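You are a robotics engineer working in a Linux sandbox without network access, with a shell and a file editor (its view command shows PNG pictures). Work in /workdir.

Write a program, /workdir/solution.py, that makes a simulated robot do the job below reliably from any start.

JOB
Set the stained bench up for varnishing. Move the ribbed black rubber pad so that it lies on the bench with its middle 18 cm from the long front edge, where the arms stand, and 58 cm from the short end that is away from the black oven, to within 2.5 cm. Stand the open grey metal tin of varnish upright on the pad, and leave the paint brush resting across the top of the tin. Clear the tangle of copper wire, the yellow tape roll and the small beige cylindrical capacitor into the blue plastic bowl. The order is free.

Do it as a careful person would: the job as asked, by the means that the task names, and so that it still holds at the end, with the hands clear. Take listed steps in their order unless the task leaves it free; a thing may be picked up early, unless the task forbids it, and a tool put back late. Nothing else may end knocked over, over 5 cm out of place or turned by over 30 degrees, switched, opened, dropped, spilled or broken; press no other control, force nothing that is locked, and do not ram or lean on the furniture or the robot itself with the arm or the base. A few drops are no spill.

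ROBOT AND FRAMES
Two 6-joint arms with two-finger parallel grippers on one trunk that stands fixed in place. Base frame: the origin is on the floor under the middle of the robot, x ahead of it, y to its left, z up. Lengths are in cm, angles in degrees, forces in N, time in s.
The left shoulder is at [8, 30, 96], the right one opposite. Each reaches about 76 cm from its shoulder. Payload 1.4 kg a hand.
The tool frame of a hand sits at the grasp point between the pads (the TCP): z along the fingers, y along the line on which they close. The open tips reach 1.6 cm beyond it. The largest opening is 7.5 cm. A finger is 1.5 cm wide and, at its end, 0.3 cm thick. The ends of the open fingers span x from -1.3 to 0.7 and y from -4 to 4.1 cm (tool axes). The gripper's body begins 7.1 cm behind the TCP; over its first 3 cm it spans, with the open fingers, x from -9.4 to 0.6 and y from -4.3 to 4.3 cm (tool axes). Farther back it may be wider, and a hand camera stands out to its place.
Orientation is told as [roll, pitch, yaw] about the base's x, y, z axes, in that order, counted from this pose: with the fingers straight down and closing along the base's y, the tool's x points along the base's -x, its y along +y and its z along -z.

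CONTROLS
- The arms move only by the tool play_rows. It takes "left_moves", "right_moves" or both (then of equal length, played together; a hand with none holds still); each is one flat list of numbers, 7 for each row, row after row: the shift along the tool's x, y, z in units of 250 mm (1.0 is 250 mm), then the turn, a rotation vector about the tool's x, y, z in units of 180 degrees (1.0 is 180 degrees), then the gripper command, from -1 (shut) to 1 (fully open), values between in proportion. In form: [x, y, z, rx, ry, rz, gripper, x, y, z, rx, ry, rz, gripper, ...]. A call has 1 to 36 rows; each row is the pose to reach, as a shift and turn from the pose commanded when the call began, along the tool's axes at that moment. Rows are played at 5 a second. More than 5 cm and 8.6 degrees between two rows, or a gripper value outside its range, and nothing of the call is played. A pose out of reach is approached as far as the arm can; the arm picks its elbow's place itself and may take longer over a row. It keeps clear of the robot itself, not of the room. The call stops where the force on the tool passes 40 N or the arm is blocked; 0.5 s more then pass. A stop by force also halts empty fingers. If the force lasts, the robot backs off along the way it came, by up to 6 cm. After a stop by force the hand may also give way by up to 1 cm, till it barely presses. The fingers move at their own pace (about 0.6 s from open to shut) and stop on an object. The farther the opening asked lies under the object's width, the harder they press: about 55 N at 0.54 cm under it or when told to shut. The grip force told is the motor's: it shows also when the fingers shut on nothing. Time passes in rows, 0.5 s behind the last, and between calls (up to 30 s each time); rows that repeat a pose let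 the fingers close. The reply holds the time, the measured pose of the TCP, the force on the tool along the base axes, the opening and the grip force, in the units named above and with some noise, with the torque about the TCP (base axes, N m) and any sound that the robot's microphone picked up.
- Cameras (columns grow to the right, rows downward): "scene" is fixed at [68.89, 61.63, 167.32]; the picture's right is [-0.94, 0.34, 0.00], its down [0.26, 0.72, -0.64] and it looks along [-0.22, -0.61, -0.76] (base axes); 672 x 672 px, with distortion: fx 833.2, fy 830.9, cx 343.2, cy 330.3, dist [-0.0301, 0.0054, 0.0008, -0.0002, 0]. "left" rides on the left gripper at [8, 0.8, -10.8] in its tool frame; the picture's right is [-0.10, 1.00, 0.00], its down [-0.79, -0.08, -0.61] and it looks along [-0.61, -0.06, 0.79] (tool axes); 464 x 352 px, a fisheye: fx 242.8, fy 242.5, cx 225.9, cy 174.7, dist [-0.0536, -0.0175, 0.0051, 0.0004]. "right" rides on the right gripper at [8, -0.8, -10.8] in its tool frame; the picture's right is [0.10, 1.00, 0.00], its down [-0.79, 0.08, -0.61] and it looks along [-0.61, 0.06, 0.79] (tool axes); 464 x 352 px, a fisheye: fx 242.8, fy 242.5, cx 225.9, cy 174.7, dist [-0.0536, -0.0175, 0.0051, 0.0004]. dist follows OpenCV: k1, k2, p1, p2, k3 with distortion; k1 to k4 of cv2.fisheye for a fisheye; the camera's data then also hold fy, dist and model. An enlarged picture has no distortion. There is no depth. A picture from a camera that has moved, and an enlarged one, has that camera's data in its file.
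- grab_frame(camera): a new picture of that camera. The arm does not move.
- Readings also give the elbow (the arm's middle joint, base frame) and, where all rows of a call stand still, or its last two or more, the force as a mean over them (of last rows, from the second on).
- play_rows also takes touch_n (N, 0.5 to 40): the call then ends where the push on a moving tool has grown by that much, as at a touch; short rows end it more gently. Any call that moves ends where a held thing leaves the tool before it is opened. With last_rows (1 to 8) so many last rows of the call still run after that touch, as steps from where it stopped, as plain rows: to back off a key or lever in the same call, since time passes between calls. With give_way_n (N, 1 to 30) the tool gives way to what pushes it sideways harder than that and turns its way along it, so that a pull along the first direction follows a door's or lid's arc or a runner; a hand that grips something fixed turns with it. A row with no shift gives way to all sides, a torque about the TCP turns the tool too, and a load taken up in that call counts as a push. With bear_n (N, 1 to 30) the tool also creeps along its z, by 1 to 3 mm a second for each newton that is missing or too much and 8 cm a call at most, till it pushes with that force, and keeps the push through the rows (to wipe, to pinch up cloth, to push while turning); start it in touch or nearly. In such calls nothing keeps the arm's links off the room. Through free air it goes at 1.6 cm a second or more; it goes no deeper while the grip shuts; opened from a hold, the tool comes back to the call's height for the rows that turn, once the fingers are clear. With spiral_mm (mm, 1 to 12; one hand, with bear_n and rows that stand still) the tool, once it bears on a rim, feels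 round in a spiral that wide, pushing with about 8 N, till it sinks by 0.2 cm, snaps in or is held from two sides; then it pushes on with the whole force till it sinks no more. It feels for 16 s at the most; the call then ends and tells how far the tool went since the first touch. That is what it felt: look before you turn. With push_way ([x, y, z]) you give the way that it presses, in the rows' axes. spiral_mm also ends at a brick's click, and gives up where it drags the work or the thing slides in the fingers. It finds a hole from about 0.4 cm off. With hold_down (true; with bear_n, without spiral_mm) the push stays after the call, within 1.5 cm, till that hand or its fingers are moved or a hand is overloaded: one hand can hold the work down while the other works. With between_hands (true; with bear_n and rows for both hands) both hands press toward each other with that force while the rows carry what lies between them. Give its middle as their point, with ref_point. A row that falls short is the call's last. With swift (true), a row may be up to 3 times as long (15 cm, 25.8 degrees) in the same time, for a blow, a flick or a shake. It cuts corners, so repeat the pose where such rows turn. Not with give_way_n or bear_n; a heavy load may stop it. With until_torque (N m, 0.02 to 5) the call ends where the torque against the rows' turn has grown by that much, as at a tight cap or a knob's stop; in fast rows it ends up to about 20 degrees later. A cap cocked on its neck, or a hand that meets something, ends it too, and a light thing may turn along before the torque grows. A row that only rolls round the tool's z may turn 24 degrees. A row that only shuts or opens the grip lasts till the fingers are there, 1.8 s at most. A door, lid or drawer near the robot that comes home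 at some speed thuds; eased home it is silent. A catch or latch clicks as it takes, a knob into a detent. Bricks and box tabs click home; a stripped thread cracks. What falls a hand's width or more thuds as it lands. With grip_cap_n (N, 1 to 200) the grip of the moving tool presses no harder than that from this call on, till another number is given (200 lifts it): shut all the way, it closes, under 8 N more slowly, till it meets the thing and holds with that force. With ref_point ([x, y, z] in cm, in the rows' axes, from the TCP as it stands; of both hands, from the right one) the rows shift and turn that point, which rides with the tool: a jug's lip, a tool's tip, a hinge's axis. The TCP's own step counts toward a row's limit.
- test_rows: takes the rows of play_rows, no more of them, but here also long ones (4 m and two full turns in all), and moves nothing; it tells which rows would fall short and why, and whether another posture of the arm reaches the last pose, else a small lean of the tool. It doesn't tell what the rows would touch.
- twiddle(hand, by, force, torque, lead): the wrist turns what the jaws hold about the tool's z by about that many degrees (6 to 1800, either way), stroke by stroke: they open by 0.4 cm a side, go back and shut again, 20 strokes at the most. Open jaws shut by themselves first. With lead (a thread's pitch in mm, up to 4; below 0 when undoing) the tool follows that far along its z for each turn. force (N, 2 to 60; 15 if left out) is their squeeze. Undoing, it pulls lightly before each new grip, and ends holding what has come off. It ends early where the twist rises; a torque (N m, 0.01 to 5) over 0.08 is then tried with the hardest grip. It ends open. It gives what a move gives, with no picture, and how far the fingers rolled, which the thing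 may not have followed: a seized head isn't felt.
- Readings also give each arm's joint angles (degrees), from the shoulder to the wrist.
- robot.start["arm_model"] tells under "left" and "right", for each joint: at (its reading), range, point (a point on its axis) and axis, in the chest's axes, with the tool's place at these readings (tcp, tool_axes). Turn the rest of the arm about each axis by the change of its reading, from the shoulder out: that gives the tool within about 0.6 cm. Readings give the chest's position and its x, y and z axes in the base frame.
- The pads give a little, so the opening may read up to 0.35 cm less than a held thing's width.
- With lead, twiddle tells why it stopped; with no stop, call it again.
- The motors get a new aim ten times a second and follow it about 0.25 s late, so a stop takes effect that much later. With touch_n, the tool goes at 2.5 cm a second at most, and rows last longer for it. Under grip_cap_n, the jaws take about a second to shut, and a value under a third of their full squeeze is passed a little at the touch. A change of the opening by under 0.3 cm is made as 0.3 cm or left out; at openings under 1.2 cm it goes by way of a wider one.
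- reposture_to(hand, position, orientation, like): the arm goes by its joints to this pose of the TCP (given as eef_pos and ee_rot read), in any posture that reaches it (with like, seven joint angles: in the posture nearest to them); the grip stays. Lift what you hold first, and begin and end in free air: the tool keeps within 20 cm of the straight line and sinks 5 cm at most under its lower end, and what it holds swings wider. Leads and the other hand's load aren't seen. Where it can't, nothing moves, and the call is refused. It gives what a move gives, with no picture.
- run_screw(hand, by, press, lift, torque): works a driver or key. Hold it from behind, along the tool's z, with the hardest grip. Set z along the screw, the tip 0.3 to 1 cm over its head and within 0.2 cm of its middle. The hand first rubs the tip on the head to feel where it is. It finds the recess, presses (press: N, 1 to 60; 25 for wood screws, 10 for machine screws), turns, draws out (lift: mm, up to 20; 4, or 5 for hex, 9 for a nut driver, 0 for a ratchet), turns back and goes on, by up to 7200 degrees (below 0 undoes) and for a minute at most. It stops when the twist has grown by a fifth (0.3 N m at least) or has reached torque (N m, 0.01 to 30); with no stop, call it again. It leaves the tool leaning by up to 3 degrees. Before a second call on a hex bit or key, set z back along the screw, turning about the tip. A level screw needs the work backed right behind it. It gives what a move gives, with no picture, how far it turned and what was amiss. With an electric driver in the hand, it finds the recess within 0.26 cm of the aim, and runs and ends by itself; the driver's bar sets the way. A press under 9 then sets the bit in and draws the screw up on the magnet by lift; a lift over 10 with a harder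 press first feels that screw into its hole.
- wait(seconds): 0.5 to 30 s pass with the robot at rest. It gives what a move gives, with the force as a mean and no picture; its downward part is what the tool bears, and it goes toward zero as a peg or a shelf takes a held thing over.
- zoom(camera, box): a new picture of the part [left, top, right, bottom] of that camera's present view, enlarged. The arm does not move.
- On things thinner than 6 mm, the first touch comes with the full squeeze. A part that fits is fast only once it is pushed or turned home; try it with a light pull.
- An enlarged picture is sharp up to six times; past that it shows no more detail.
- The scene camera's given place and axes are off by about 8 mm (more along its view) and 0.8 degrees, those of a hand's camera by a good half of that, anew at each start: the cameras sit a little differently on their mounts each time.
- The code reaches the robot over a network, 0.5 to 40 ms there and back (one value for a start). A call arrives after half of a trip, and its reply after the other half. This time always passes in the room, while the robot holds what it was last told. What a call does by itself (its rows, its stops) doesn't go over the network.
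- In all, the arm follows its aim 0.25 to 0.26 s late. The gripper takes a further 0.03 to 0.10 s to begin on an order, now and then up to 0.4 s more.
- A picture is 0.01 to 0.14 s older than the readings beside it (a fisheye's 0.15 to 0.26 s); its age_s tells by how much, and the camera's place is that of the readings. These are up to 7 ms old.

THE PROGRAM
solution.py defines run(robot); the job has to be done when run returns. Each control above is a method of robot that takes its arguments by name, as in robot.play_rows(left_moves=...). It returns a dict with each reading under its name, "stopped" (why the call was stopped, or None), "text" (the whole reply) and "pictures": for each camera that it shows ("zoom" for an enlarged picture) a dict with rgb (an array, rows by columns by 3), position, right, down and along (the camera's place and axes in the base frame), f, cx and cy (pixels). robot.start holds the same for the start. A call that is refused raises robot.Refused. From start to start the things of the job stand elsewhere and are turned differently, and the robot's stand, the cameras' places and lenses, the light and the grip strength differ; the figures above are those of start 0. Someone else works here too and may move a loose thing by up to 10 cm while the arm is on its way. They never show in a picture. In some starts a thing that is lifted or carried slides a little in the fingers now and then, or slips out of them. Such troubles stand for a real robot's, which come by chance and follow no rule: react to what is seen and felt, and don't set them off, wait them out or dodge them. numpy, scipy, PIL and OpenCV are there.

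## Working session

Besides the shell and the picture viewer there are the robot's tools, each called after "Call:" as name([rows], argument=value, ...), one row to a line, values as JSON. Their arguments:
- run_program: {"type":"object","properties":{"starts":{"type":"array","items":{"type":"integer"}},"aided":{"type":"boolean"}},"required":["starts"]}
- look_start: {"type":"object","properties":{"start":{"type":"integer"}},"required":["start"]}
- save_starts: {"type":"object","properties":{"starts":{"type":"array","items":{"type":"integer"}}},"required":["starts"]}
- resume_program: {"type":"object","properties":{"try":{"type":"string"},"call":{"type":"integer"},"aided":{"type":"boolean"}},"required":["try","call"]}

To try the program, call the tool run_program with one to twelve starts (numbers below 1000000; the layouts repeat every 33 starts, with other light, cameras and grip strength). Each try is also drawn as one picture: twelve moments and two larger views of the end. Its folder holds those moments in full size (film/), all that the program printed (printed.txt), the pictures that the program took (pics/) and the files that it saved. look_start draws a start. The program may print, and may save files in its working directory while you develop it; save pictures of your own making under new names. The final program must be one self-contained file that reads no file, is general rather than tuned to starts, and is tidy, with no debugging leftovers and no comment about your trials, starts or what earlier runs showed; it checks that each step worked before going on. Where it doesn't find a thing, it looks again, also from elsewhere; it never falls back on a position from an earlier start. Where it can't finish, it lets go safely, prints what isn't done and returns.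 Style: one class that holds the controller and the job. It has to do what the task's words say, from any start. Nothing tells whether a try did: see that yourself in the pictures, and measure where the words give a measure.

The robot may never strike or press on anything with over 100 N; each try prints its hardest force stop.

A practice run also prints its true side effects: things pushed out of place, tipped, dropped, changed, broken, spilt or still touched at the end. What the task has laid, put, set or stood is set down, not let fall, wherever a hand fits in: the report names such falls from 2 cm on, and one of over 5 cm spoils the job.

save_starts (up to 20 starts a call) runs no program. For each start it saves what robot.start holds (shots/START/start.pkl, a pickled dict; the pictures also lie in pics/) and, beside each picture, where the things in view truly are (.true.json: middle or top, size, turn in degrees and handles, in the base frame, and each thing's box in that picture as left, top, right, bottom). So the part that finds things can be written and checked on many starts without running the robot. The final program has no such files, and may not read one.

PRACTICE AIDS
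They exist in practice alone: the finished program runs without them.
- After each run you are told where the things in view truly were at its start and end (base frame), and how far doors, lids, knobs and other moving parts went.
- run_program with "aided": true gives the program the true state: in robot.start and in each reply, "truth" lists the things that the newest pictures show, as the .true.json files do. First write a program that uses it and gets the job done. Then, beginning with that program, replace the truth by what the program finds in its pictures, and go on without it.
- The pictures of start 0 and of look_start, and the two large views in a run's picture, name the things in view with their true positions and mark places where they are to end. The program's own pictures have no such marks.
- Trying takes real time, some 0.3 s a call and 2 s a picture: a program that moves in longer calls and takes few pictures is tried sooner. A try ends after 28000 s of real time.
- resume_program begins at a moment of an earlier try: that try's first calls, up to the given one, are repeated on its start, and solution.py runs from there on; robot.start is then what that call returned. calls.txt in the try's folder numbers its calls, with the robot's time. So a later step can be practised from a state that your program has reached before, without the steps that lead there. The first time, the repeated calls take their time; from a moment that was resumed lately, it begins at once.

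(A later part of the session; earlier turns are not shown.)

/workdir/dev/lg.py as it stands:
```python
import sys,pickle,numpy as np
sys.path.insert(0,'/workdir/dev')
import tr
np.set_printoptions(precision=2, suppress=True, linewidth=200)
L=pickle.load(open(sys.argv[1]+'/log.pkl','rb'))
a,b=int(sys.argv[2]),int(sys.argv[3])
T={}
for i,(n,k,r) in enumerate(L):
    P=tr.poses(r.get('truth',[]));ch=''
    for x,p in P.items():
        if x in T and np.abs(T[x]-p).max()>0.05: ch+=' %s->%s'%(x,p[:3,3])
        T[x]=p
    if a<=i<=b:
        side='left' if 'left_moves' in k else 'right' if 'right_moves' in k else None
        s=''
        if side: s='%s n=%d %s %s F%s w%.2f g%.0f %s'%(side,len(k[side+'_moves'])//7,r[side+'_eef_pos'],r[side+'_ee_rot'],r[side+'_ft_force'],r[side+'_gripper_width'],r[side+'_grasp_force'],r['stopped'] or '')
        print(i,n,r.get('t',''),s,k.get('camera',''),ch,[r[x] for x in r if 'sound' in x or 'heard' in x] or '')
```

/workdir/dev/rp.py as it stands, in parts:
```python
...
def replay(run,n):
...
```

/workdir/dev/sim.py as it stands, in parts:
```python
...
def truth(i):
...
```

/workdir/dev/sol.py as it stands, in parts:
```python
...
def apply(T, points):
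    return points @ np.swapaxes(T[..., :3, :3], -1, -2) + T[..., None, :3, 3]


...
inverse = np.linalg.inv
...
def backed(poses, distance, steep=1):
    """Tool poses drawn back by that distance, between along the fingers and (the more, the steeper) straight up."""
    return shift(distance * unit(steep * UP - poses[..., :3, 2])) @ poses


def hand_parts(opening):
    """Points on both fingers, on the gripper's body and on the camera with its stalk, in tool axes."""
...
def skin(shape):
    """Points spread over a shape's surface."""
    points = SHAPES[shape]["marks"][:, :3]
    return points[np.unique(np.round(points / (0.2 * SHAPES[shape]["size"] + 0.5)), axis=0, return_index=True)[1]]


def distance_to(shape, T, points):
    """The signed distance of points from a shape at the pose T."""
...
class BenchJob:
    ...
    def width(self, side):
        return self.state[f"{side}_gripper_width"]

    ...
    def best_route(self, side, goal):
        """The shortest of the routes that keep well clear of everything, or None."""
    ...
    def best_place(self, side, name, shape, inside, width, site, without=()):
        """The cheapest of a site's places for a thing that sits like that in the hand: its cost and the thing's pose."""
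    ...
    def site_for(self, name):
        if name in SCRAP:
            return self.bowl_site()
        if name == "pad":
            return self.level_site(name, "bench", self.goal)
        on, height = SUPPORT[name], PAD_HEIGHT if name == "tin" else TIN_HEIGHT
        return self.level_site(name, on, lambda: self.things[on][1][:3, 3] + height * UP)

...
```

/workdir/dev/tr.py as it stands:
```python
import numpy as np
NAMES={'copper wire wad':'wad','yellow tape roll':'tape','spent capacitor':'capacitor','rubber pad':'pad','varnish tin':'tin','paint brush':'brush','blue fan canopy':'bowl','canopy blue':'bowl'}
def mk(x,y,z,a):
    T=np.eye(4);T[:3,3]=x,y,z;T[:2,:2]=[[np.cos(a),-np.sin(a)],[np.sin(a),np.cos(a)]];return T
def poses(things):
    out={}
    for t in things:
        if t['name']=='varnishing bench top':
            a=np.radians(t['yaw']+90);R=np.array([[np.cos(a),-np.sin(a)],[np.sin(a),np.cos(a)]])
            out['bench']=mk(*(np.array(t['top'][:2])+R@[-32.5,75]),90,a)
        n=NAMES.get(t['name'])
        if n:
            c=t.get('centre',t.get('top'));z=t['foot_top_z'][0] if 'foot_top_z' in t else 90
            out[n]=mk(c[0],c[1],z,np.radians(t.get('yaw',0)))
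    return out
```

```bash
cd /workdir && cat src/c_work.py | head -330
```

```text
    def track(self, name, views):
        """Finds a known thing again in new views, at its place or plainly near it. Tells how far it has moved; None
        if the views leave that in doubt."""
        shape, pose = self.things[name]
        views = [self.among(view, name) for view in views]
        (found, margin), new_shape = self.fit(name, shape, pose, views, 0.6), shape
        if margin < 0.1:
            rival, rival_shape, there = self.search(name, views, pose[:3, 3], 13)
            moved = rival_shape != shape or norm((there - pose)[:3, 3]) > 2
            if rival - PLAIN * moved > margin:
                margin, new_shape, found = rival - (PLAIN + FAINT) * moved, rival_shape, there
        if margin < -FAINT:
            return None
        turns = SHAPES[new_shape]["turns"] * DEG
        if turns:
            found = found @ spin(2, turns * np.round((heading(pose) - heading(found)) / turns))
        if name == "wad" and norm(between(pose, found)[:3]) < 1.5:
            found = shift(found[:3, 3]) @ spin(2, heading(pose))  # only enlarged scene views show its turn
        self.things[name] = new_shape, found
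        step = between(pose, found)
        return norm(step[:3]) + norm(step[3:]) * SHAPES[shape]["size"] + 10 * (new_shape != shape)

    def find_again(self, name, views):
        """Tracks a thing; where the views leave it in doubt, the scene camera has a close look as well."""
        moved = self.track(name, views)
        if moved is None:
            moved = self.track(name, views + [self.scene_look(around(self.things[name][1][:3, 3], 14))])
        return moved

    def unchanged(self, views, name, place):
        """Whether the named thing (if any) and the others round a place are still where they were thought to be."""
        moved = self.find_again(name, views) if name else 0
        if moved is None:
            self.refuted.append((name, self.things[name][1][:3, 3]))
            raise RuntimeError(f"the {name} is not where it was")
        for other, (shape, pose) in list(self.things.items()):
            if other != name and norm((pose[:3, 3] - place)[:2]) < 24 + SHAPES[shape]["size"]:
                distance = self.track(other, views)
                if distance is None or distance < 2:
                    self.things[other] = shape, pose
                else:
                    moved = max(moved, distance)
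        return moved < 2

    def fit_held(self, view):
        """Finds how the held thing sits in the hand. Tells how far it has slid, or None if it is not seen there."""
        side, name, shape, inside = self.held
        view = dict(self.among(view, name), pose=self.mount[side])
        fits = [refine(shape, spin(1, turn * DEG) @ inside, [view], [0.5, 0.15, 0.5, 1.5 * DEG, 4 * DEG, 1.5 * DEG],
                       self.rng, 0.003, np.zeros(3)) + (turn,) for turn in (0, -9, 9)]
        pose, rating, _ = max(fits, key=lambda fit: fit[1] - 0.004 * abs(fit[2]))
        if rating < SHAPES[shape]["sure"] - 0.05:
            return None
        slid = norm(apply(pose, skin(shape)) - apply(inside, skin(shape))).max()
        if slid < SLIDE[name]:
            return 0
        self.held = side, name, shape, pose
        return slid

    # -------------------------------------------------------------------------------------------------------- planning

    def strain(self, side, poses, back, steep):
        """How awkward it is for the arm to come to each tool pose from that far back: infinite if out of reach."""
        spare = np.minimum(self.joints(side, poses)[1], self.joints(side, backed(poses, back, steep))[1] + 0.2)
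        lean = np.arccos(np.clip(-poses[..., 2, 2], -1, 1))
        cost = 2 * np.exp(-np.abs(spare) / 1.5) + 25 * np.maximum(0.6 - spare, 0) + ((lean / DEG - 15) / 35) ** 2
        return np.where(spare > max(0.3, 0.6 - 0.2 * self.setbacks.get(self.current, 0)), cost, np.inf)

    def effort(self, side, poses, costs, opening, back, steep, **more):
        """The given costs of tool poses, plus the strain and the risk of touching something on the way in."""
        costs = costs + self.strain(side, poses, back, steep)
        best = np.argsort(costs)[:min(2000, np.isfinite(costs).sum())]
        risk = np.full(len(poses), np.inf)
        if len(best):
            room = np.min([self.clearance(side, backed(poses[best], back * part, steep), opening, **more)
                           for part in ((0, 0.25, 0.55, 1) if back > 4 else (0, 1))], axis=0)
            risk[best] = 5 * np.exp(-np.maximum(room, 0) / 0.9) + BLOCKED * (room < 0.35) * (1.05 - 0.1 * room)
        return costs + risk

    def grip_costs(self, name, side, without=()):
        """The cost of each way to take a thing with that hand."""
        shape, pose = self.things[name]
        local, _, openings, _, costs = grips(shape)
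        costs = costs + self.shunned(name, side, pose @ local)
        for opening in np.unique(openings):
            same = openings == opening
            costs[same] = self.effort(side, pose @ local[same], costs[same], opening, HOVER, 1,
                                      close=("bench", name, self.carrier(name)), without=without)
        return np.where(costs < BLOCKED, costs, np.inf)

    def best_place(self, side, name, shape, inside, width, site, without=()):
        """The cheapest of a site's places for a thing that sits like that in the hand: its cost and the thing's pose."""
        choices, best = site["choices"][:0], (np.inf, None)
        for part in batches(site["choices"], 2000):
            if len(part) and len(choices) < site.get("sample", np.inf):
                tools = site["places"](part, shape, inside)[0] @ inverse(inside)
                choices = np.vstack([choices, part[np.isfinite(self.strain(side, tools, site["back"], site["steep"]))]])
        choices = choices[:site.get("sample")]
        for scatter in site.get("scatters", [0]) if len(choices) else []:
            places, costs = site["places"](choices, shape, inside)
            costs = self.effort(side, places @ inverse(inside), costs, min(OPEN, width + 1.6), site["back"], site["steep"],
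                                load=apply(inside, skin(shape)), close=("bench", site["on"]), without=(name, *without))
            if costs.min() < min(best[0], BLOCKED):
                best = costs.min(), places[np.argmin(costs)]
            choices = choices[np.argsort(costs)[:15]]
            mates = self.rng.integers(len(choices), size=(3, 200))
            offspring = choices[mates[0]] + 0.6 * (choices[mates[1]] - choices[mates[2]])
            choices = np.vstack([choices, offspring + 0.6 * scatter * self.rng.normal(size=offspring.shape)])
        return best

    def plan(self, name, site, without=()):
        """The best way to take a thing to a site: its cost (infinite if there is none), hand, grip and end pose."""
        shape, pose = self.things[name]
        local, holding, _, widths, _ = grips(shape)
        plans = [(np.inf, None, None, None)]
        for side in SIDES:
            costs = self.grip_costs(name, side, without) + self.detour(side, pose @ local)
            hopes, usable = costs.copy(), np.argsort(costs)[:min(1200, np.isfinite(costs).sum())]
            if site["on"] != "bowl" and len(usable) and len(site["choices"]):
                places, extra = site["places"](site["choices"], shape, None)
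                some = self.rng.permutation(np.argsort(extra)[:1500])[:100]
                hopes[:] = np.inf
                for part in batches(usable, 100):
                    strain = self.strain(side, places[some] @ holding[part, None], site["back"], site["steep"])
                    hopes[part] = costs[part] + (strain + extra[some]).min(1)
            for _ in range(3 if site["on"] == "bowl" else 10):
                index = np.argmin(hopes)
                if not hopes[index] + (3 if site["on"] == "bowl" else 0.5) < min(plan[0] for plan in plans):
                    break
                cost, place = self.best_place(side, name, shape, inverse(holding[index]), widths[index], site, without)
                plans.append((costs[index] + cost, side, index, place))
                steps = between(holding[index], holding)
                hopes[norm(steps[:, :3]) + 5 * norm(steps[:, 3:]) < 1.4] = np.inf
        return min(plans, key=lambda plan: plan[0])

    def detour(self, side, poses):
        """A cost that favours a hand that is out over the bench already, turned as it is."""
        return 0 if side in self.parked else 0.3 * norm(between(self.hand(side), poses)[:, 3:]) - 0.6

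    def shunned(self, name, side, poses):
        """An extra cost for grips like those that have failed on that thing."""
        steps = [between(pose, poses) for other, hand, pose in self.failed if (other, hand) == (name, side)]
        return sum(1.5 * np.exp(-norm(step[:, :3]) / 6 - norm(step[:, 3:]) / 0.5) for step in steps)

    def carrier(self, name):
        """What a thing rests on."""
        height = self.things[name][1][2, 3] - TOP
        return "bench" if height < 0.7 else "pad" if height < 4 else "tin"

    def load_on(self, name):
        """The things that rest on a thing."""
        return [other for other in self.things if other != name and self.carrier(other) == name]

    # A site has choices, which "places" turns into poses of the thing with their costs. It tells what the thing rests
    # on there, and from how far back and how steeply the hand comes.

    def level_site(self, name, on, middle):
        """Upright, with the thing's point of balance on the point that middle() gives."""
        start = heading(self.things[name][1])

        def places(choices, shape, inside):
            poses = shift(middle()) @ spin(2, start + choices[:, 0]) @ inverse(balance(name))
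            return poses, np.abs(choices[:, 0]) * (1.0 if name == "pad" else 0.3)

        return dict(choices=grid(np.arange(-180, 180, 5) * DEG), places=places, on=on, back=3.0, steep=12)

    def free_site(self, name, start, away_from, towards):
        """A free spot of the bench, away from some points and near another."""
        points = self.bench_points(3)
        points = points[self.on_top(points, 7) & (norm(points - self.goal()) < 30)]
        gap = np.min([norm((points - point)[:, :2]) for point in away_from], axis=0) - SHAPES[THINGS[name][0]]["size"]

        def places(choices, shape, inside):
            index, turn = choices[:, 0].astype(int), choices[:, 1]
            costs = 0.06 * norm(points[index] - towards) + 3 * np.exp((6 - gap[index]) / 3) + 0.4 * np.abs(turn)
            return shift(points[index]) @ spin(2, start + turn), costs

        choices = grid(np.flatnonzero(gap > 6), np.arange(-180, 180, 15) * DEG)
        return dict(choices=choices, places=places, on="bench", back=2.5, steep=12)

    def bowl_site(self):
        """Low in the bowl, just above its floor or what lies there already."""

        def places(choices, shape, inside):
            turn, lean, roll, x, y, rise = choices.T
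            poses = spin(2, turn) @ spin(1, np.pi - lean) @ spin(2, roll) @ inside
            poses = shift(x, y, 0) @ shift(-apply(poses, skin(shape)).mean(1)) @ poses
            points = apply(poses, skin(shape))
            floor = np.interp(norm(points[..., :2]), *np.transpose(BOWL_INSIDE))
            for top in self.cleared.values():
                floor = np.maximum(floor, np.interp(norm(points[..., :2] - top[:2]), [2, 3], [top[2], 0]))
            lift = (floor - points[..., 2]).max(1) + 0.55 + np.abs(rise)
            lowest = points[..., 2].min(1) + lift
            costs = 0.8 * lowest + np.abs(rise) + 10 * np.maximum(lowest - 4.2, 0) + 0.2 * np.abs(np.hypot(x, y) - 1.8)
            return shift(self.things["bowl"][1][:3, 3]) @ shift(0, 0, lift) @ poses, costs

        units = np.array([DEG, DEG, DEG, 1, 1, 1])
        choices = self.rng.uniform([-110, -10, -120, -4, -4, 0], [110, 70, 120, 4, 4, 5], (40000, 6)) * units
        choices[::2, 2] *= 0.25
        scatters = np.outer(np.r_[0.8 ** np.arange(10), 0], np.array([12, 6, 12, 1, 1, 0.7]) * units)
        return dict(choices=choices, sample=600, scatters=scatters, places=places, on="bowl", back=11.0, steep=1)

    def site_for(self, name):
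        if name in SCRAP:
            return self.bowl_site()
        if name == "pad":
            return self.level_site(name, "bench", self.goal)
        on, height = SUPPORT[name], PAD_HEIGHT if name == "tin" else TIN_HEIGHT
        return self.level_site(name, on, lambda: self.things[on][1][:3, 3] + height * UP)

    # -------------------------------------------------------------------------------------------------------- handling

    def back_away(self, side, distance, steeps=(1, 0.3), tolerance=None, pace=1.2):
        """Draws a hand back from where it is by as much of that distance as it can reach, as steeply as it can."""
        poses = np.array([backed(self.hand(side), part * distance, steep)
                          for part in (1, 0.75, 0.5, 0.25) for steep in steeps])
        poses = poses[self.joints(side, poses)[1] > 0.2]
        if len(poses):
            self.move(side, poses[0], tolerance, pace)

    def take(self, name, side, index):
        """Grips a thing and lifts it a little. False if something has moved, so that a new plan is needed."""
        shape = self.things[name][0]
        grip, holding, opening, width, _ = (column[index] for column in grips(shape))

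        def target(back):
            return backed(self.things[name][1] @ grip, back)

        self.failed.append((name, side, target(0)))
        self.travel(side, target(HOVER))
        self.set_fingers(side, opening)
        if not self.unchanged([self.hand_look(side)], name, target(0)[:3, 3]):
            self.failed.pop()
            return False
        self.move(side, target(NEAR), 0.4)
        moved = self.track(name, [self.hand_look(side)])
        if moved is not None and moved > 2:
            self.failed.pop()
            return False
        if moved is None and not self.unchanged([self.scene_look(around(target(0)[:3, 3], 14))], name, target(0)[:3, 3]):
            return False
        self.move(side, target(NEAR - 1), 0.2)
        self.move(side, target(0), 0.15, rounds=5)
        if norm(between(self.hand(side), target(0))[:3] * [1, 1, 0.6 if name == "wad" else 0.8]) > 0.7:
            raise RuntimeError(f"the fingers did not come down round the {name}")
        openings = np.r_[np.arange(opening, max(width - 0.8, 1.2), -0.7)[1:], 0, 0, 0]
        self.play(side, np.tile(self.command[side], (len(openings), 1, 1)), openings, grip_cap_n=SQUEEZE.get(name, 200))
        if abs(self.width(side) - width + 0.1) > (1.3 if name == "wad" else 0.9):
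            self.set_fingers(side, opening, 3)
            raise RuntimeError(f"the fingers did not get the {name}")
        miss = (inverse(self.hand(side)) @ self.things.pop(name)[1] @ grip)[:3, 3]
        self.held = self.gripped = side, name, shape, shift(miss * [1, 0, 1]) @ inverse(holding)
        self.back_away(side, 2.5, (6, 2, 1), 0.5, pace=0.6)
        self.check_hold(self.hand_look(side) if name not in SCRAP else None)
        return True

    def check_hold(self, view=None):
        """Makes sure that the thing is still in the hand, and tells how far it has slid there."""
        side, name = self.held[:2]
        slid = self.fit_held(view) if view else 0
        if (slid is None) if name == "tin" else self.width(side) < 0.7:
            self.held = None
            raise RuntimeError(f"the {name} is not in the hand")
        return slid or 0

    def put(self, site):
        """Carries the held thing to a site, sets it down there and draws the hand back."""
        side, name, shape, _ = self.held
        on, watched = site["on"] if site["on"] != "bench" else None, name not in SCRAP
        for _ in range(4):
            cost, place = self.best_place(side, name, shape, self.held[3], self.width(side), site)
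            droop = norm(between(self.held[3], self.gripped[3])[3:])
            if not np.isfinite(cost) and watched and name in FLAT and (not on or droop < 9 * DEG):
                self.held, watched = self.gripped, False  # a flat thing that droops turns back as it is set down
                continue
            if not np.isfinite(cost):
                raise RuntimeError(f"no room to set the {name} down")
            before = self.things[on][1] if on else np.eye(4)
            self.travel(side, backed(place @ inverse(self.held[3]), site["back"], site["steep"]))
            views = [self.hand_look(side), self.scene_look(around(place[:3, 3], 16))]
            slid = self.check_hold(views[0] if watched else None)
            hidden = name == "tin"
            in_reach = self.joints(side, place @ inverse(self.held[3]))[1] > 0.2
            if self.unchanged(views, None if hidden else on, place[:3, 3]) and slid < 2 and in_reach:
                break
            if hidden and on and "pad" in self.undone():
                raise RuntimeError("the pad has been moved")
        else:
            raise RuntimeError(f"the place for the {name} keeps changing")
        place = shift(self.things[on][1][:3, 3] - before[:3, 3]) @ place if on else place
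        tool = place @ inverse(self.held[3])
        if on == "bowl":
            self.move(side, backed(tool, 8), 0.4)
            self.move(side, backed(tool, 2), 0.3)
            self.move(side, tool, 0.3, rounds=3)
        else:
            self.move(side, backed(tool, 1.2, 12), 0.2)
            self.move(side, shift(0, 0, -0.35) @ tool, 0.2, pace=0.4, rounds=3)
        self.check_hold()
        if (self.hand(side) - tool)[2, 3] > (2.5 if on == "bowl" else 0.9):
            self.move(side, backed(tool, site["back"], site["steep"]))
            raise RuntimeError(f"the {name} does not come down")
        self.let_go(on)

    def let_go(self, on):
        side, name, shape, inside = self.held
        pose = self.hand(side) @ inside
        self.held = None
        self.failed = [entry for entry in self.failed if entry[0] != name]
        if on == "bowl":
            points = apply(pose, skin(shape)) - self.things["bowl"][1][:3, 3]
            self.cleared[name] = np.r_[points.mean(0)[:2], min(points[:, 2].max() - 0.6, np.ptp(points[:, 2]) + 1.5)]
        else:
            self.things[name] = shape, self.resting(name, (shift(pose[:3, 3]) @ spin(2, heading(pose)))[None])[0]
        self.set_fingers(side, min(OPEN, self.width(side) + (2.6 if name == "tin" else 1.6)), 3)
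        self.back_away(side, 11 if on == "bowl" else HOVER)
        if on != "bowl" and self.find_again(name, [self.hand_look(side)]) is None:
            raise RuntimeError(f"the {name} is not where it was set down")

    def best_stroke(self, name, without=()):
        """The best way to stroke a flat thing towards an arm. The hand lies on its side, where it reaches farthest,
        and the lower fingertip does the work, on the thing or behind it. Gives the cost (infinite if there is no
        way), the hand, the tool's pose at the height of the thing's top, and the shift that the thing should make."""
        (shape, pose), plans = self.things[name], [(np.inf, None, None, None)]
        middle, slide = (pose @ balance(name))[:3, 3], 3 if name == "pad" else STROKE + 1
        near, aside, turn, lean, roll = grid(np.r_[-8.5:4:0.5, 4:6.1:0.25], [0, -1.2, 1.2, -3.5, 3.5],
                                             range(-30, 31, 10), range(40, 77, 3), [-90, 90]).T
        from_tip = spin(2, roll * DEG) @ shift(0, np.sign(roll) * (STROKE_OPENING / 2 + 0.3), -1.6)
        for side, bend in itertools.product(SIDES, (0, -20, 20, -40, 40)):
```

```bash
cd /workdir && sed -n 330,570p src/c_work.py
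```

```text
        for side, bend in itertools.product(SIDES, (0, -20, 20, -40, 40)):
            away = middle - arm_base(side)
            axes = shift(middle + FLAT[shape] * UP) @ spin(2, np.arctan2(away[1], away[0]) + bend * DEG)
            pull, spots = -axes[:3, 0], axes @ shift(-near, aside, 0) @ spin(2, turn * DEG)
            touch, pressed = (spots @ spin(1, np.pi - angle * DEG) @ from_tip for angle in (lean, lean + 4))
            trail = spots[:, None, :3, 3] + np.arange(-0.75, 5, 0.25)[:, None] * pull - 0.6 * UP
            under, spare = distance_to(shape, pose, trail) < -0.1, self.joints(side, touch)[1]
            behind = (name == "pad") & (lean < 56) & np.isin(under.argmax(1), (11, 12))
            usable = (under[:, 0] | behind) & (under.sum(1) > 3) & (spare > 0.6)
            drawn = apply(pose, skin(shape)) + slide * pull
            gap = min([9] + [distance_to(*thing, drawn).min() for other, thing in self.things.items()
                             if other not in (name, *without)])
            if usable.any() and gap > 0.3 and self.on_top(middle[None] + slide * pull, 5).all():
                askew = (heading(pose) - heading(axes)) * (name in ("pad", "brush")) + 7 * DEG * aside
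                costs = 0.03 * (abs(bend) + np.abs(turn)) + 12 * np.exp(-under.sum(1) / 10) - 5 * behind
                costs += 3.5 * np.arcsin(np.abs(np.sin(askew)))  # drawn at one end, a long thing turns to suit a grip
                costs += np.interp(spare, [0.6, 1.0, 2.0], [7, 3, 0]) + 5 * np.exp(-gap / 2)
                costs += self.shunned(name, side, touch) + self.detour(side, touch)
                for poses in (pressed, shift(STROKE * pull - 0.8 * UP) @ touch):
                    costs[usable] += self.effort(side, poses[usable], 0, STROKE_OPENING, 3, 3, close=("bench", name),
                                                 without=without)
                best = np.argmin(np.where(usable, costs, np.inf))
                if costs[best] < BLOCKED / 2:
                    plans.append((costs[best], side, touch[best], pull * (4.3 if behind[best] or name != "pad" else 1.5)))
        return min(plans, key=lambda plan: plan[0])

    def draw_nearer(self, name):
        """Brings a flat thing within reach of a grip. The fingertip slides on it, so this takes several quick strokes."""
        cost = np.inf
        for _ in range(14):
            _, side, touch, gain = self.best_stroke(name)
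            if side is None:
                self.clear_for_stroke(name)
                break
            (shape, pose), pull = self.things[name], unit(gain)
            self.failed.append((name, side, touch))
            self.travel(side, backed(touch, 3, 3))
            self.set_fingers(side, STROKE_OPENING)
            there = self.unchanged([self.hand_look(side)], name, pose[:3, 3])
            self.failed.pop()
            if not there:
                break
            touch, pose = shift(self.things[name][1][:3, 3] - pose[:3, 3]) @ touch, self.things[name][1]
            if self.joints(side, touch)[1] < 0.5:
                continue
            self.move(side, shift(0.6 * UP) @ touch, 0.25, rounds=4)
            self.move(side, shift(DRAW_PRESS * (0.3 * pull - UP)) @ touch)
            self.play(side, shift(np.outer([0.5, 1], STROKE * pull)) @ self.command[side], np.full(2, STROKE_OPENING))
            self.move(side, shift(STROKE * pull + 4 * UP) @ touch, pace=2)
            self.things[name] = shape, shift(gain) @ pose
            if self.find_again(name, [self.hand_look(side)]) is not None:
                if ((apply(self.things[name][1], skin(shape)) - apply(pose, skin(shape))) @ pull).max() < 0.4:
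                    self.failed.append((name, side, touch))
                else:
                    self.setbacks[name] = max(0, self.setbacks[name] - 0.3)
            before, cost = cost, self.grip_costs(name, side, set(self.things) - {name, "bowl"}).min()
            if self.things[name][0] != shape or cost < 3.5 or before <= cost < np.inf:
                break

    def clear_for_stroke(self, name):
        """Sets aside what is most in the way of an arm that stretches out to a thing."""
        others = set(self.things) - {name, "bowl"}
        _, side, touch, _ = self.best_stroke(name, others)
        line = np.linspace(arm_base(side or "left"), self.things[name][1][:3, 3], 16)
        gaps = {other: distance_to(*self.things[other], line).min() for other in others if not self.load_on(other)}
        if side is None or not gaps or not self.set_aside(min(gaps, key=gaps.get), *line):
            raise RuntimeError(f"the {name} is out of reach")

    def carry_out(self, name, site, plan):
        if self.take(name, *plan[1:3]):
            self.put(site)

    def shift_to(self, name, sites):
        """Takes a thing to the first of the sites for which there is a plan; False if there is none."""
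        for site in sites:
            plan = self.plan(name, site)
            if np.isfinite(plan[0]):
                self.carry_out(name, site, plan)
                return True
        return False

    def set_aside(self, name, *points):
        """Takes a thing away from the points and the pad's goal: scrap into the bowl, if that can be done."""
        pose = self.things[name][1]
        sites = [self.bowl_site()] if name in SCRAP and "bowl" in self.things else []
        return self.shift_to(name, sites + [self.free_site(name, heading(pose), [self.goal(), *points], pose[:3, 3])])

    def make_way(self, name):
        """For a thing that no hand can take to its place: moves what hinders it, or else the thing itself a part of
        the way, to where the other hand or another grip can go on."""
        (shape, pose), site = self.things[name], self.site_for(name)
        end = self.things["bowl"][1][:3, 3] if name in SCRAP else self.goal()
        others = [other for other in self.things if other not in (name, "bowl", site["on"], self.carrier(name))]
        for other in sorted(others, key=lambda other: (other not in SCRAP, other == "tin")):
            there = self.things[other][1][:3, 3]
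            near = min(norm(there - pose[:3, 3]), norm(there - end)) < 30 and not self.load_on(other)
            if near and np.isfinite(self.plan(name, site, (other,))[0]) and self.set_aside(other, pose[:3, 3]):
                return
        for towards in (end, (end + self.goal()) / 2, self.patch([10], [GOAL_ALONG])[0]):
            stopover = self.free_site(name, heading(pose), [pose[:3, 3]], towards)
            plan = self.plan(name, stopover)
            if np.isfinite(plan[0]):
                self.things[name] = shape, plan[3]
                onward = self.plan(name, site)[0]
                self.things[name] = shape, pose
                if np.isfinite(onward):
                    self.carry_out(name, stopover, plan)
                    return
        if shape not in FLAT or self.carrier(name) != "bench":
            raise RuntimeError(f"no hand can take the {name} to its place")
        self.draw_nearer(name)

    # --------------------------------------------------------------------------------------------------------- the work

    def undone(self):
        """The things that are not yet where they belong, in the order of the work."""
        names = [name for name in SCRAP if name not in self.cleared]
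        at = {name: (pose @ balance(name))[:3, 3] for name, (_, pose) in self.things.items()}
        loaded = "tin" in self.load_on("pad")
        done = "pad" in at and norm(at["pad"] - self.goal()) < (1.8 if loaded else 1.0)
        names += [] if done else ["pad"]
        done = done and loaded and norm((at["tin"] - at["pad"])[:2]) < 1.6
        names += [] if done else ["tin"]
        done = done and "brush" in self.load_on("tin") and norm((at["brush"] - at["tin"])[:2]) < 2.5
        return names + ([] if done else ["brush"])

    def due(self):
        """The things whose turn it may be: the scrap and the pad come first, then the tin, then the brush."""
        names = self.undone()
        names = [name for name in names if name in SCRAP] + [name for name in names if name not in SCRAP][:1]
        names = [name for name in names if self.setbacks[name] < PATIENCE]
        return [name for name in names if name in (*SCRAP, "pad")] or names

    def advance(self):
        """Does the next piece of the work, the easiest first."""
        names = [name for name in self.due() if name in self.things and SUPPORT[name] in (*self.things, "bench")]
        self.current = (names or self.due())[0]
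        if not names:
            raise RuntimeError(f"the {self.current} or its place is not in sight")
        sites = {name: self.site_for(name) for name in names if not self.load_on(name)}
        plans = {name: self.plan(name, site) for name, site in sites.items()}
        costs = {name: self.grip_costs(name, side)[index] + LATER.get(name, 0) + self.setbacks[name]
                 for name, (cost, side, index, _) in plans.items() if np.isfinite(cost)}
        if costs:
            name = self.current = min(costs, key=costs.get)
            self.carry_out(name, sites[name], plans[name])
            return
        name = self.current = min(names, key=self.setbacks.get)
        self.setbacks[name] += 0.5
        if not self.load_on(name):
            self.make_way(name)
            return
        while self.load_on(name):
            name = self.load_on(name)[0]
        if not self.set_aside(name, self.things[self.current][1][:3, 3]):
            raise RuntimeError(f"the {name} cannot be taken off")

    def look_in_bowl(self):
        """The names of the scrap that a hand sees in the bowl."""
        bowl, seen = self.things["bowl"][1], set()
        for side in sorted(SIDES, key=lambda side: norm(arm_base(side) - bowl[:3, 3])):
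            if not seen >= set(SCRAP) - set(self.things):
                view = self.look_at(side, apply(bowl, grid([-4, 4], [-4, 4], [2])), 26, 0.98)
                seen.update(scrap_in_bowl(view, bowl) if view else [])
        return seen

    def inspect(self):
        """With the arms out of the way, finds all things again; a hand looks for those that the scene camera misses."""
        for side in SIDES:
            self.park(side)
        views = [self.scene_look(self.bench_points(4), 3)]
        self.find_all(views)
        if "bowl" in self.things and set(SCRAP) - set(self.things) - self.confirmed:
            self.confirmed |= self.look_in_bowl() - set(self.things)
            self.cleared.update({name: 2.5 * UP for name in self.confirmed - set(self.cleared)})
            for name in set(self.cleared) - self.confirmed:
                found = self.search(name, [self.among(views[0])])
                if self.credit(name, *found) > (0.4 if name == "wad" else 0.05):
                    self.things[name] = found[1:]
                    del self.cleared[name]
        for length in self.rng.permutation(np.arange(self.length - 15, 10, -20)):
            sure = {name for name, (_, pose) in self.things.items() if not self.doubted(name, pose)}
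            if set(THINGS) - sure - set(self.cleared):
                points = self.patch([5, 17, 29, 41], [length - 12, length, length + 12])
                view = self.look_at(min(SIDES, key=lambda side: norm(arm_base(side) - points.mean(0))), points)
                views += [view] if view else []
                self.find_all(views)
        self.make_map(views[0])

    def free_hands(self):
        """Sets down what a hand still holds, opens the hands and folds the arms away."""
        if self.held:
            side, name, _, inside = self.held
            pose = self.hand(side) @ inside
            self.attempt(lambda: self.put(self.free_site(name, heading(pose), [self.goal()], pose[:3, 3])))
        if self.held:
            lowest = np.vstack([hand_parts(0)[0], self.gripped[3][:3, 3]])
            drop = apply(self.hand(side), lowest)[:, 2].min() - TOP + 0.3
            commands = shift(0, 0, -np.linspace(0, drop, 31)[1:]) @ self.command[side]
            with contextlib.suppress(RuntimeError):
                self.play(side, commands, np.zeros(len(commands)), touch_n=8)
            self.held = None
        for side in set(SIDES) - self.parked:
            if self.opening[side] == 0:
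                self.set_fingers(side, min(OPEN, self.width(side) + 2), 3)
            self.back_away(side, 8)
            self.set_fingers(side, OPEN)
            self.park(side)

    def attempt(self, step):
        """Runs a step and tells whether it went through."""
        try:
            step()
            return True
        except Exception as trouble:
            print("Setback:", trouble)
            return False

    def work(self):
        checked = False
        if any(self.attempt(self.survey) for _ in range(3)):
            for _ in range(STEP_LIMIT):
                if self.due():
                    checked = False
                    if not self.attempt(self.advance):
                        self.setbacks[self.current] += 1
                        checked = self.attempt(self.free_hands) and self.attempt(self.inspect)
                elif checked:
                    break
                else:
                    checked = self.attempt(self.inspect)
        any(self.attempt(self.free_hands) for _ in range(3))
        for name in self.undone():
            print(f"Not done: the {name} is not in its place.")
        if not self.undone():
            print("The bench is set up for varnishing.")


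def run(robot):
    BenchJob(robot).work()
```

```bash
cd /workdir && cat dev/rp.py && python3 dev/lg.py runs/037_start234 220 234 2>&1 | cut -c1-330
```

```text
"""replay(run, n): the job object of a logged run (its own code) just before call n+1 is made; cached"""
import sys,os,pickle,importlib.util,numpy as np,io,contextlib
sys.path.insert(0,'/workdir/dev')
import tr
np.set_printoptions(precision=2,suppress=True,linewidth=200)
class End(BaseException): pass
def replay(run,n):
    d='/workdir/runs/'+run;f='/tmp/rp_%s_%d.pkl'%(run,n)
    if not os.path.exists(f):
        sp=importlib.util.spec_from_file_location('m',d+'/solution.py');m=importlib.util.module_from_spec(sp);sp.loader.exec_module(m)
        L=pickle.load(open(d+'/log.pkl','rb'));keep={}
        class R:
            Refused=ZeroDivisionError
            def __init__(s): s.i=0;s.start=L[0][2];s.truth={}
            def __getattr__(s,k):
                def call(**a):
                    s.i+=1
                    if s.i>n: raise End
                    assert L[s.i][0]==k,s.i
                    s.truth.update({t['name']:t for t in L[s.i][2].get('truth',[])});return L[s.i][2]
                return call
        class J(m.BenchJob):
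            def hand_look(s,side): s.view=super().hand_look(side);return s.view
        j=J(R())
        try:
            with contextlib.redirect_stdout(io.StringIO()): j.work()
        except End: pass
        D=dict(vars(j));D['truth']=D.pop('robot').truth;pickle.dump(D,open(f,'wb'))
    import sol
    j=object.__new__(sol.BenchJob);vars(j).update(pickle.load(open(f,'rb')));return j
220 play_rows 398.4 left n=8 [47.64, 24.34, 92.25] [4.9, -42.8, -71.0] F[1.6, 1.3, 2.4] w2.23 g54    
221 play_rows 400.6 left n=8 [47.16, 24.48, 93.41] [2.6, -41.9, -69.5] F[-0.4, 0.1, -3.6] w2.23 g54    brush->[48.7 20.6 90.8] 
222 play_rows 401.5 left n=1 [47.58, 24.68, 94.56] [4.5, -42.4, -70.5] F[5.1, 0.3, -2.0] w2.23 g54    brush->[49.1 20.6 92. ] 
223 wait 402.5    brush->[49.1 20.6 92.1] 
224 grab_frame   left  
225 play_rows 405.3 left n=8 [50.29, 19.86, 96.77] [5.3, -42.7, -67.3] F[-2.6, -0.2, -1.5] w2.23 g54    brush->[52.1 16.3 93.9] 
226 play_rows 407.6 left n=9 [53.07, 11.38, 99.61] [5.9, -43.4, -61.5] F[-8.2, 2.9, -4.9] w2.23 g55    brush->[55.4  8.4 96.3] 
227 play_rows 410.0 left n=9 [51.94, 3.78, 102.11] [6.0, -43.7, -54.6] F[-6.1, 4.3, -4.6] w2.23 g54    tin->[54.2 -8.4 90.9] brush->[54.9  1.5 98.3] 
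228 play_rows 412.1 left n=8 [48.79, -2.89, 104.18] [4.5, -44.3, -50.6] F[-8.6, 7.2, -5.9] w2.23 g54    tin->[ 53.1 -12.3  89.3] brush->[ 52.   -5.  100.3] 
229 wait 413.1    
230 grab_frame   left  
231 zoom   scene  
232 play_rows 415.9 left n=2 [49.11, -4.08, 103.33] [1.0, -46.4, -47.6] F[4.6, -2.6, 3.8] w2.23 g55    tin->[ 52.7 -15.7  89.2] brush->[ 52.4  -6.1 100. ] 
233 play_rows 416.7 left n=1 [49.02, -4.38, 103.31] [0.5, -46.6, -47.2] F[-1.1, 2.1, -0.4] w2.23 g55    brush->[ 52.3  -6.4 100.1] 
234 play_rows 417.4 left n=1 [49.05, -4.51, 102.93] [0.4, -46.4, -47.2] F[-3.1, 2.9, -1.5] w2.23 g55    brush->[52.3 -6.6 99.6] 
```

```bash
cd /workdir && sed -n 1,215p src/a_head.py
```

```text
"""Sets the stained bench up for varnishing.

The scene camera's picture of the bench top serves as a map. Every hand picture is matched to that map, which tells
where the hand truly is. Things are found by fitting their outlines to the pictures. Grips, places and routes are
chosen from many candidates by reach and clearance. Lengths are in cm, angles in radians, poses are 4 x 4 matrices.
"""
import contextlib
import functools
import itertools

import cv2
import numpy as np
from scipy.optimize import least_squares
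from scipy.spatial.transform import Rotation

TOP = 90.0  # height of the bench top
GOAL_DEPTH, GOAL_ALONG = 18.0, 58.0
BENCH_DEPTH, FREE_LENGTH = 65.0, 94.5  # the free part of the top, from its end to the oven
# Boxes as (middle, half size), from where the plane of the oven's side meets the bench's front edge.
OVEN, OVEN_HANDLE = np.array([(43, 25, 0), (24, 25, 48)]), np.array([(16, 25, 44), (3, 25, 4)])
SCRAP = ("tape", "wad", "capacitor")
SUPPORT = {"tape": "bowl", "wad": "bowl", "capacitor": "bowl", "pad": "bench", "tin": "pad", "brush": "tin"}
LATER = {"tape": 4, "capacitor": 7, "pad": 10}  # the cost of doing a thing before the flattest scrap
BLOCKED = 1000  # added to the cost of a pose in which the hand comes too near to something
PLAIN, FAINT = 0.15, 0.06  # how far above a sure score a fit is plain, and how far below it will do at a known place
PATIENCE, STEP_LIMIT = 6, 60  # how many setbacks a thing may have, and how many steps the whole job
HOVER, NEAR = 7.0, 3.5  # how far back from a grip the hand stops to look
SLIDE = {"tin": 0.9, "pad": 1.8, "brush": 1.5}  # the least slide in the fingers that a hand's picture shows reliably
DRAW_PRESS, STROKE = 2.7, 4.8  # how far below a thing's top the soft arm is sent to stroke it, and how far along
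STROKE_OPENING = 4.2  # the lower finger then stands out nearly as far as the gripper's body
PACE = {"tin": 1.2, "pad": 2.0, "brush": 2.0}  # cm a row
SQUEEZE = {"wad": 14, "tape": 25, "capacitor": 25}  # N; the other things get the full grip
SIDES = {"left": 1, "right": -1}
DEG = np.pi / 180


# ---------------------------------------------------------------------------------------------------------- geometry

def shift(x, y=None, z=None):
    """Translations, from vectors or from their three components."""
    p = np.asarray(x, float) if y is None else np.stack(np.broadcast_arrays(x, y, z), -1)
    T = np.broadcast_to(np.eye(4), p.shape[:-1] + (4, 4)).copy()
    T[..., :3, 3] = p
    return T


def spin(axis, angle):
    """Rotations about the x (0), y (1) or z (2) axis."""
    T = shift(np.zeros(np.shape(angle) + (3,)))
    i, j = (axis + 1) % 3, (axis + 2) % 3
    T[..., i, i] = T[..., j, j] = np.cos(angle)
    T[..., j, i], T[..., i, j] = np.sin(angle), -np.sin(angle)
    return T


def nudge(T, step):
    """T shifted by step[:3] and turned about its own origin by the rotation vector step[3:], in outer axes."""
    step = np.asarray(step, float)
    turn = Rotation.from_rotvec(step[..., 3:].reshape(-1, 3)).as_matrix().reshape(step.shape[:-1] + (3, 3))
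    out = shift(T[..., :3, 3] + step[..., :3])
    out[..., :3, :3] = turn @ T[..., :3, :3]
    return out


def between(A, B):
    """The step that nudges A to B."""
    turn = B[..., :3, :3] @ np.swapaxes(A[..., :3, :3], -1, -2)
    vector = Rotation.from_matrix(turn.reshape(-1, 3, 3)).as_rotvec().reshape(turn.shape[:-1])
    return np.concatenate([B[..., :3, 3] - A[..., :3, 3], vector], -1)


def apply(T, points):
    return points @ np.swapaxes(T[..., :3, :3], -1, -2) + T[..., None, :3, 3]


def norm(v):
    return np.sqrt(np.einsum("...i,...i", v, v))


def unit(v):
    return v / (norm(v)[..., None] + 1e-9)


def grid(*axes):
    """All combinations of the given values, one per row."""
    return np.stack(np.meshgrid(*axes, indexing="ij"), -1).reshape(-1, len(axes)).astype(float)


def batches(array, size):
    """An array in equal parts of at most about that size."""
    return np.array_split(array, len(array) // size + 1)


def around(point, radius):
    """Points on the bench top and a hand's width above it, round a point."""
    return np.r_[point[:2], TOP] + grid([-radius, 0, radius], [-radius, 0, radius], [0, 9])


def along(corners, spacing):
    """Evenly spread points on a polyline, and its direction at each."""
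    corners = np.asarray(corners, float)
    steps = np.diff(corners, axis=0)
    length = np.r_[0, np.cumsum(norm(steps))]
    count = max(1, round(length[-1] / spacing))
    at = (np.arange(count) + 0.5) * length[-1] / count
    i = np.searchsorted(length, at) - 1
    return corners[i] + unit(steps)[i] * (at - length[i])[:, None], unit(steps)[i]


def box_distance(points, middle, half):
    out = np.abs(points - np.float32(middle)) - np.float32(half)
    return norm(np.maximum(out, 0)) + np.minimum(out.max(-1), 0)


def heading(T):
    return np.arctan2(T[1, 0], T[0, 0])


def tilt(T):
    return np.arccos(np.clip(T[..., 2, 2], -1, 1))


inverse = np.linalg.inv
UP = np.array([0.0, 0.0, 1.0])
CUBE = grid(*[[-1, 0, 1]] * 3)


# ----------------------------------------------------------------------------------------------------------- the arms

UPPER_ARM, FOREARM, WRIST, ELBOW_ZERO = 26.4, 25.23, 7.36, 13.76 * DEG
WRIST_TO_TCP = np.array([4.44, 0, 16.67])
JOINT_LOW = np.array([-145, -88, 2, -88, -88, -118]) * DEG
JOINT_HIGH = np.array([145, 118, 175, 88, 88, 118]) * DEG
FOLDED = np.array([-30, 105, 75]) * DEG  # shoulder, elbow and wrist with the hand high and drawn in
OPEN = 7.5
TRIM_LIMIT = np.repeat([2.5, 6 * DEG], 3)
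LINK_RADIUS = 4.0
LINK_POINTS = np.array([(0, 1, 0, 0), (0, 0.75, 0.25, 0), (0, 0.5, 0.5, 0), (0, 0.25, 0.75, 0), (0, 0, 1, 0), (0, 0, 0, 1)])


def arm_base(side):
    return np.array([6.0, 30.0 * SIDES[side], 96.0])


def forward(side, q):
    """The tool's pose at the joint angles q, and the places of shoulder, elbow and both wrist joints."""
    swing, shoulder, elbow, pitch, yaw, roll = np.moveaxis(q, -1, 0)
    lean = np.stack([0 * swing, shoulder, shoulder + elbow - ELBOW_ZERO, shoulder + elbow + pitch], -1)
    links = np.array([0, UPPER_ARM, FOREARM, WRIST])
    out, up = 2 + np.cumsum(links * np.sin(lean), -1), np.cumsum(links * np.cos(lean), -1)
    places = arm_base(side) + np.stack([out * np.cos(swing)[..., None], out * np.sin(swing)[..., None], up], -1)
    turn = spin(2, swing) @ spin(1, lean[..., 3]) @ spin(0, yaw) @ spin(2, roll)
    return shift(places[..., 3, :]) @ turn @ shift(WRIST_TO_TCP), places


def solve(side, T):
    """The joint angles for a tool pose, and roughly how many cm the arm has to spare there."""
    wrist = T[..., :3, 3] - T[..., :3, :3] @ WRIST_TO_TCP - arm_base(side)
    swing = np.arctan2(wrist[..., 1], wrist[..., 0])
    M = spin(2, -swing) @ T
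    lean = (np.arctan2(M[..., 0, 2], M[..., 2, 2]) + np.pi / 4) % (2 * np.pi) - np.pi / 4
    out, up = norm(wrist[..., :2]) - 2 - WRIST * np.sin(lean), wrist[..., 2] - WRIST * np.cos(lean)
    bend = np.arccos(np.clip((out ** 2 + up ** 2 - UPPER_ARM ** 2 - FOREARM ** 2) / (2 * UPPER_ARM * FOREARM), -1, 1))
    shoulder = np.arctan2(out, up) - np.arctan2(FOREARM * np.sin(bend), UPPER_ARM + FOREARM * np.cos(bend))
    q = np.stack([swing, shoulder, bend + ELBOW_ZERO, lean - shoulder - bend - ELBOW_ZERO,
                  -np.arcsin(np.clip(M[..., 1, 2], -1, 1)), np.arctan2(M[..., 1, 0], M[..., 1, 1])], -1)
    joint_room = np.minimum(q - JOINT_LOW, JOINT_HIGH - q).min(-1) / DEG * 0.3
    return q, np.minimum(joint_room, UPPER_ARM + FOREARM - np.hypot(out, up))


def pointing(turn, lean, roll=0.0):
    """Fingers down, leaning away from the camera about their closing line, which slopes by roll."""
    return spin(2, turn) @ spin(0, roll) @ spin(1, np.pi - np.asarray(lean))


def backed(poses, distance, steep=1):
    """Tool poses drawn back by that distance, between along the fingers and (the more, the steeper) straight up."""
    return shift(distance * unit(steep * UP - poses[..., :3, 2])) @ poses


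def hand_parts(opening):
    """Points on both fingers, on the gripper's body and on the camera with its stalk, in tool axes."""
    tip = [(0.6, 0, 1.6), (-0.5, 0, 1.6), (0.6, 0.3, 1.6), (-0.5, 0.3, 1.6)]
    edges = [[(0.6, 0, 1.6), (0.7, 0, -6.5)],
             [(0.6, 0.3, 1.6), (0.7, 0.7, -0.6), (0.7, 2.4, -5.2), (0.7, 2.4, -7)],
             [(-0.5, 0, 1.6), (-2.3, 0, -0.6), (-5.6, 0, -3.8), (-9.4, 0, -5.2)],
             [(-0.5, 0.3, 1.6), (-2.3, 0.7, -0.6), (-4, 2.4, -5.2), (-9.4, 1.6, -5.4)]]
    finger = np.vstack([tip] + [along(edge, 1.2)[0] for edge in edges]) + [0, opening / 2, 0]
    plate = along([(0.7, 4.5, -7), (0.7, -4.5, -7), (-9.7, -4.5, -7), (-9.7, 4.5, -7), (0.7, 4.5, -7)], 1.4)[0]
    body = np.vstack([plate, grid([-9.7, 0.7], [-4.5, 4.5], [-7, -8.5]), grid([-8, -1.4], [-2.4, 2.4], [-12, -17])])
    stalk = along([(-1, 0, -12.2), (8, 0, -11.8)], 1.5)[0]
    housing = along([(6.8, 0, -11.7), (9.2, 0, -9.9), (11, 0, -12.1), (8.6, 0, -13.9), (6.8, 0, -11.7)], 1.0)[0]
    camera = np.vstack([stalk + [0.4, 0, 0.4]] + [housing + [0, y, 0] for y in (-2.7, 0, 2.7)])
    return finger, finger * [1, -1, 1], body, camera


# --------------------------------------------------------------------------------------------------------- the things

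# Colours as ranges of (log brightness, log red/green, log green/blue), relative to the bench's wood.
PAINTS = {
    "wood": ((-0.27, -0.03, -0.04), (0.4, 0.035, 0.03)),
    "blue": ((-2.2, -1.2, -1.0), (-0.4, -0.12, -0.27)),
    "yellow": ((-1.2, -0.08, 0.3), (0.2, 0.05, 1.5)),
    "black": ((-3.0, -0.12, -0.22), (-0.75, 0.01, 0.0)),
    "bristle": ((-3.0, -0.08, -0.18), (-0.6, 0.08, 0.02)),
    "steel": ((-1.0, -0.12, -0.25), (0.6, 0.02, -0.06)),
    "handle": ((-0.7, 0.03, 0.0), (0.15, 0.15, 0.16)),
    "finger": ((-3.0, -0.25, -0.40), (-0.3, 0.0, 0.0)),
    "tin": ((-1.7, -0.07, -0.15), (0.2, 0.06, 0.10)),
    "beige": ((-1.2, -0.04, -0.01), (0.15, 0.05, 0.12)),
    "shaded beige": ((-1.6, -0.12, -0.12), (0.15, 0.0, 0.1)),
    "copper": ((-1.6, 0.12, 0.0), (0.1, 0.8, 0.5)),
}
PAINT_INDEX = {name: i for i, name in enumerate(PAINTS)}
PAINT_LOW, PAINT_HIGH = np.float32(list(PAINTS.values())).transpose(1, 0, 2)
```

```bash
cd /workdir && cat > dev/t50.py <<'E'
import sys;sys.path.insert(0,'/workdir/dev')
from rp import *
import sol
from sol import *
j=replay('037_start234',224)
print({k:(v[0],v[1][:3,3]) for k,v in j.things.items()})
print({k:(v.get('middle'),v.get('size')) for k,v in j.truth.items()})
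print(j.held, j.error, j.trim)
site=j.site_for('brush')
side,name,shape,inside=j.held
cost,place=j.best_place(side,name,shape,inside,j.width(side),site)
goal=backed(place@inverse(inside),site['back'],site['steep'])
r=j.best_route(side,goal)
load=apply(inside,skin(shape))
for T in r[::2]:
    pts=apply(T,load);d=distance_to(*j.things['tin'],pts)
    hp=[distance_to(*j.things['tin'],apply(T,p)).min() for p in hand_parts(2.2)]
    print(T[:3,3],'low',pts[:,2].min().round(1),'hi',pts[:,2].max().round(1),'d',d.min().round(1),pts[d.argmin()],np.array(hp))
E
time OMP_NUM_THREADS=1 python3 dev/t50.py
```

```text
{'bowl': ('bowl', array([ 73.11, -27.63,  90.  ])), 'pad': ('pad', array([52.79, -7.59, 90.  ])), 'tin': ('tin', array([53.01, -7.84, 91.4 ]))}
{'copper wire wad': (None, [3.2, 2.2, 1.1]), 'canopy blue': (None, [7.6, 7.6]), 'yellow tape roll': (None, [4.0, 4.0, 1.8]), 'spent capacitor': (None, [2.8, 2.8, 5.5]), 'rubber pad': (None, [12.0, 6.0, 1.4]), 'varnishing bench top': (None, [148.8, 63.8]), 'varnish tin': (None, [9.0, 9.0, 7.5]), 'paint brush': (None, [22.0, 5.1, 1.7]), 'right varnishing bench drawer': (None, None), 'blue fan canopy': (None, [15.0, 14.3, 8.0]), 'cotton rag': (None, None), 'left varnishing bench drawer': (None, None), 'funnel': (None, [13.5, 11.5, 12.5]), 'drying oven door': (None, None), 'drying oven cord': (None, None), 'drying oven plug': (None, [3.6, 4.0, 4.3])}
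('left', 'brush', 'brush', array([[-0.73,  0.  , -0.68, -1.46],
       [ 0.  ,  1.  ,  0.  ,  0.  ],
       [ 0.68,  0.  , -0.73,  3.72],
       [ 0.  ,  0.  ,  0.  ,  1.  ]])) {'left': array([ 0.19, -0.07, -0.66, -0.02,  0.06, -0.03]), 'right': array([-0.33, -0.74, -0.05, -0.05, -0.  ,  0.02])} {'left': array([ 0.  ,  0.  ,  0.61, -0.  , -0.02, -0.  ]), 'right': array([0., 0., 0., 0., 0., 0.])}Traceback (most recent call last):
  File "/workdir/dev/t50.py", line 9, in <module>
    site=j.site_for('brush')
  File "/workdir/dev/sol.py", line 1463, in site_for
    return self.level_site(name, on, lambda: self.things[on][1][:3, 3] + height * UP)
           ~~~~~~~~~~~~~~~^^^^^^^^^^^^^^^^^^^^^^^^^^^^^^^^^^^^^^^^^^^^^^^^^^^^^^^^^^^
  File "/workdir/dev/sol.py", line 1413, in level_site
    start = heading(self.things[name][1])
                    ~~~~~~~~~~~^^^^^^
KeyError: 'brush'

real	1m31.394s
user	1m29.202s
sys	0m0.907s
```

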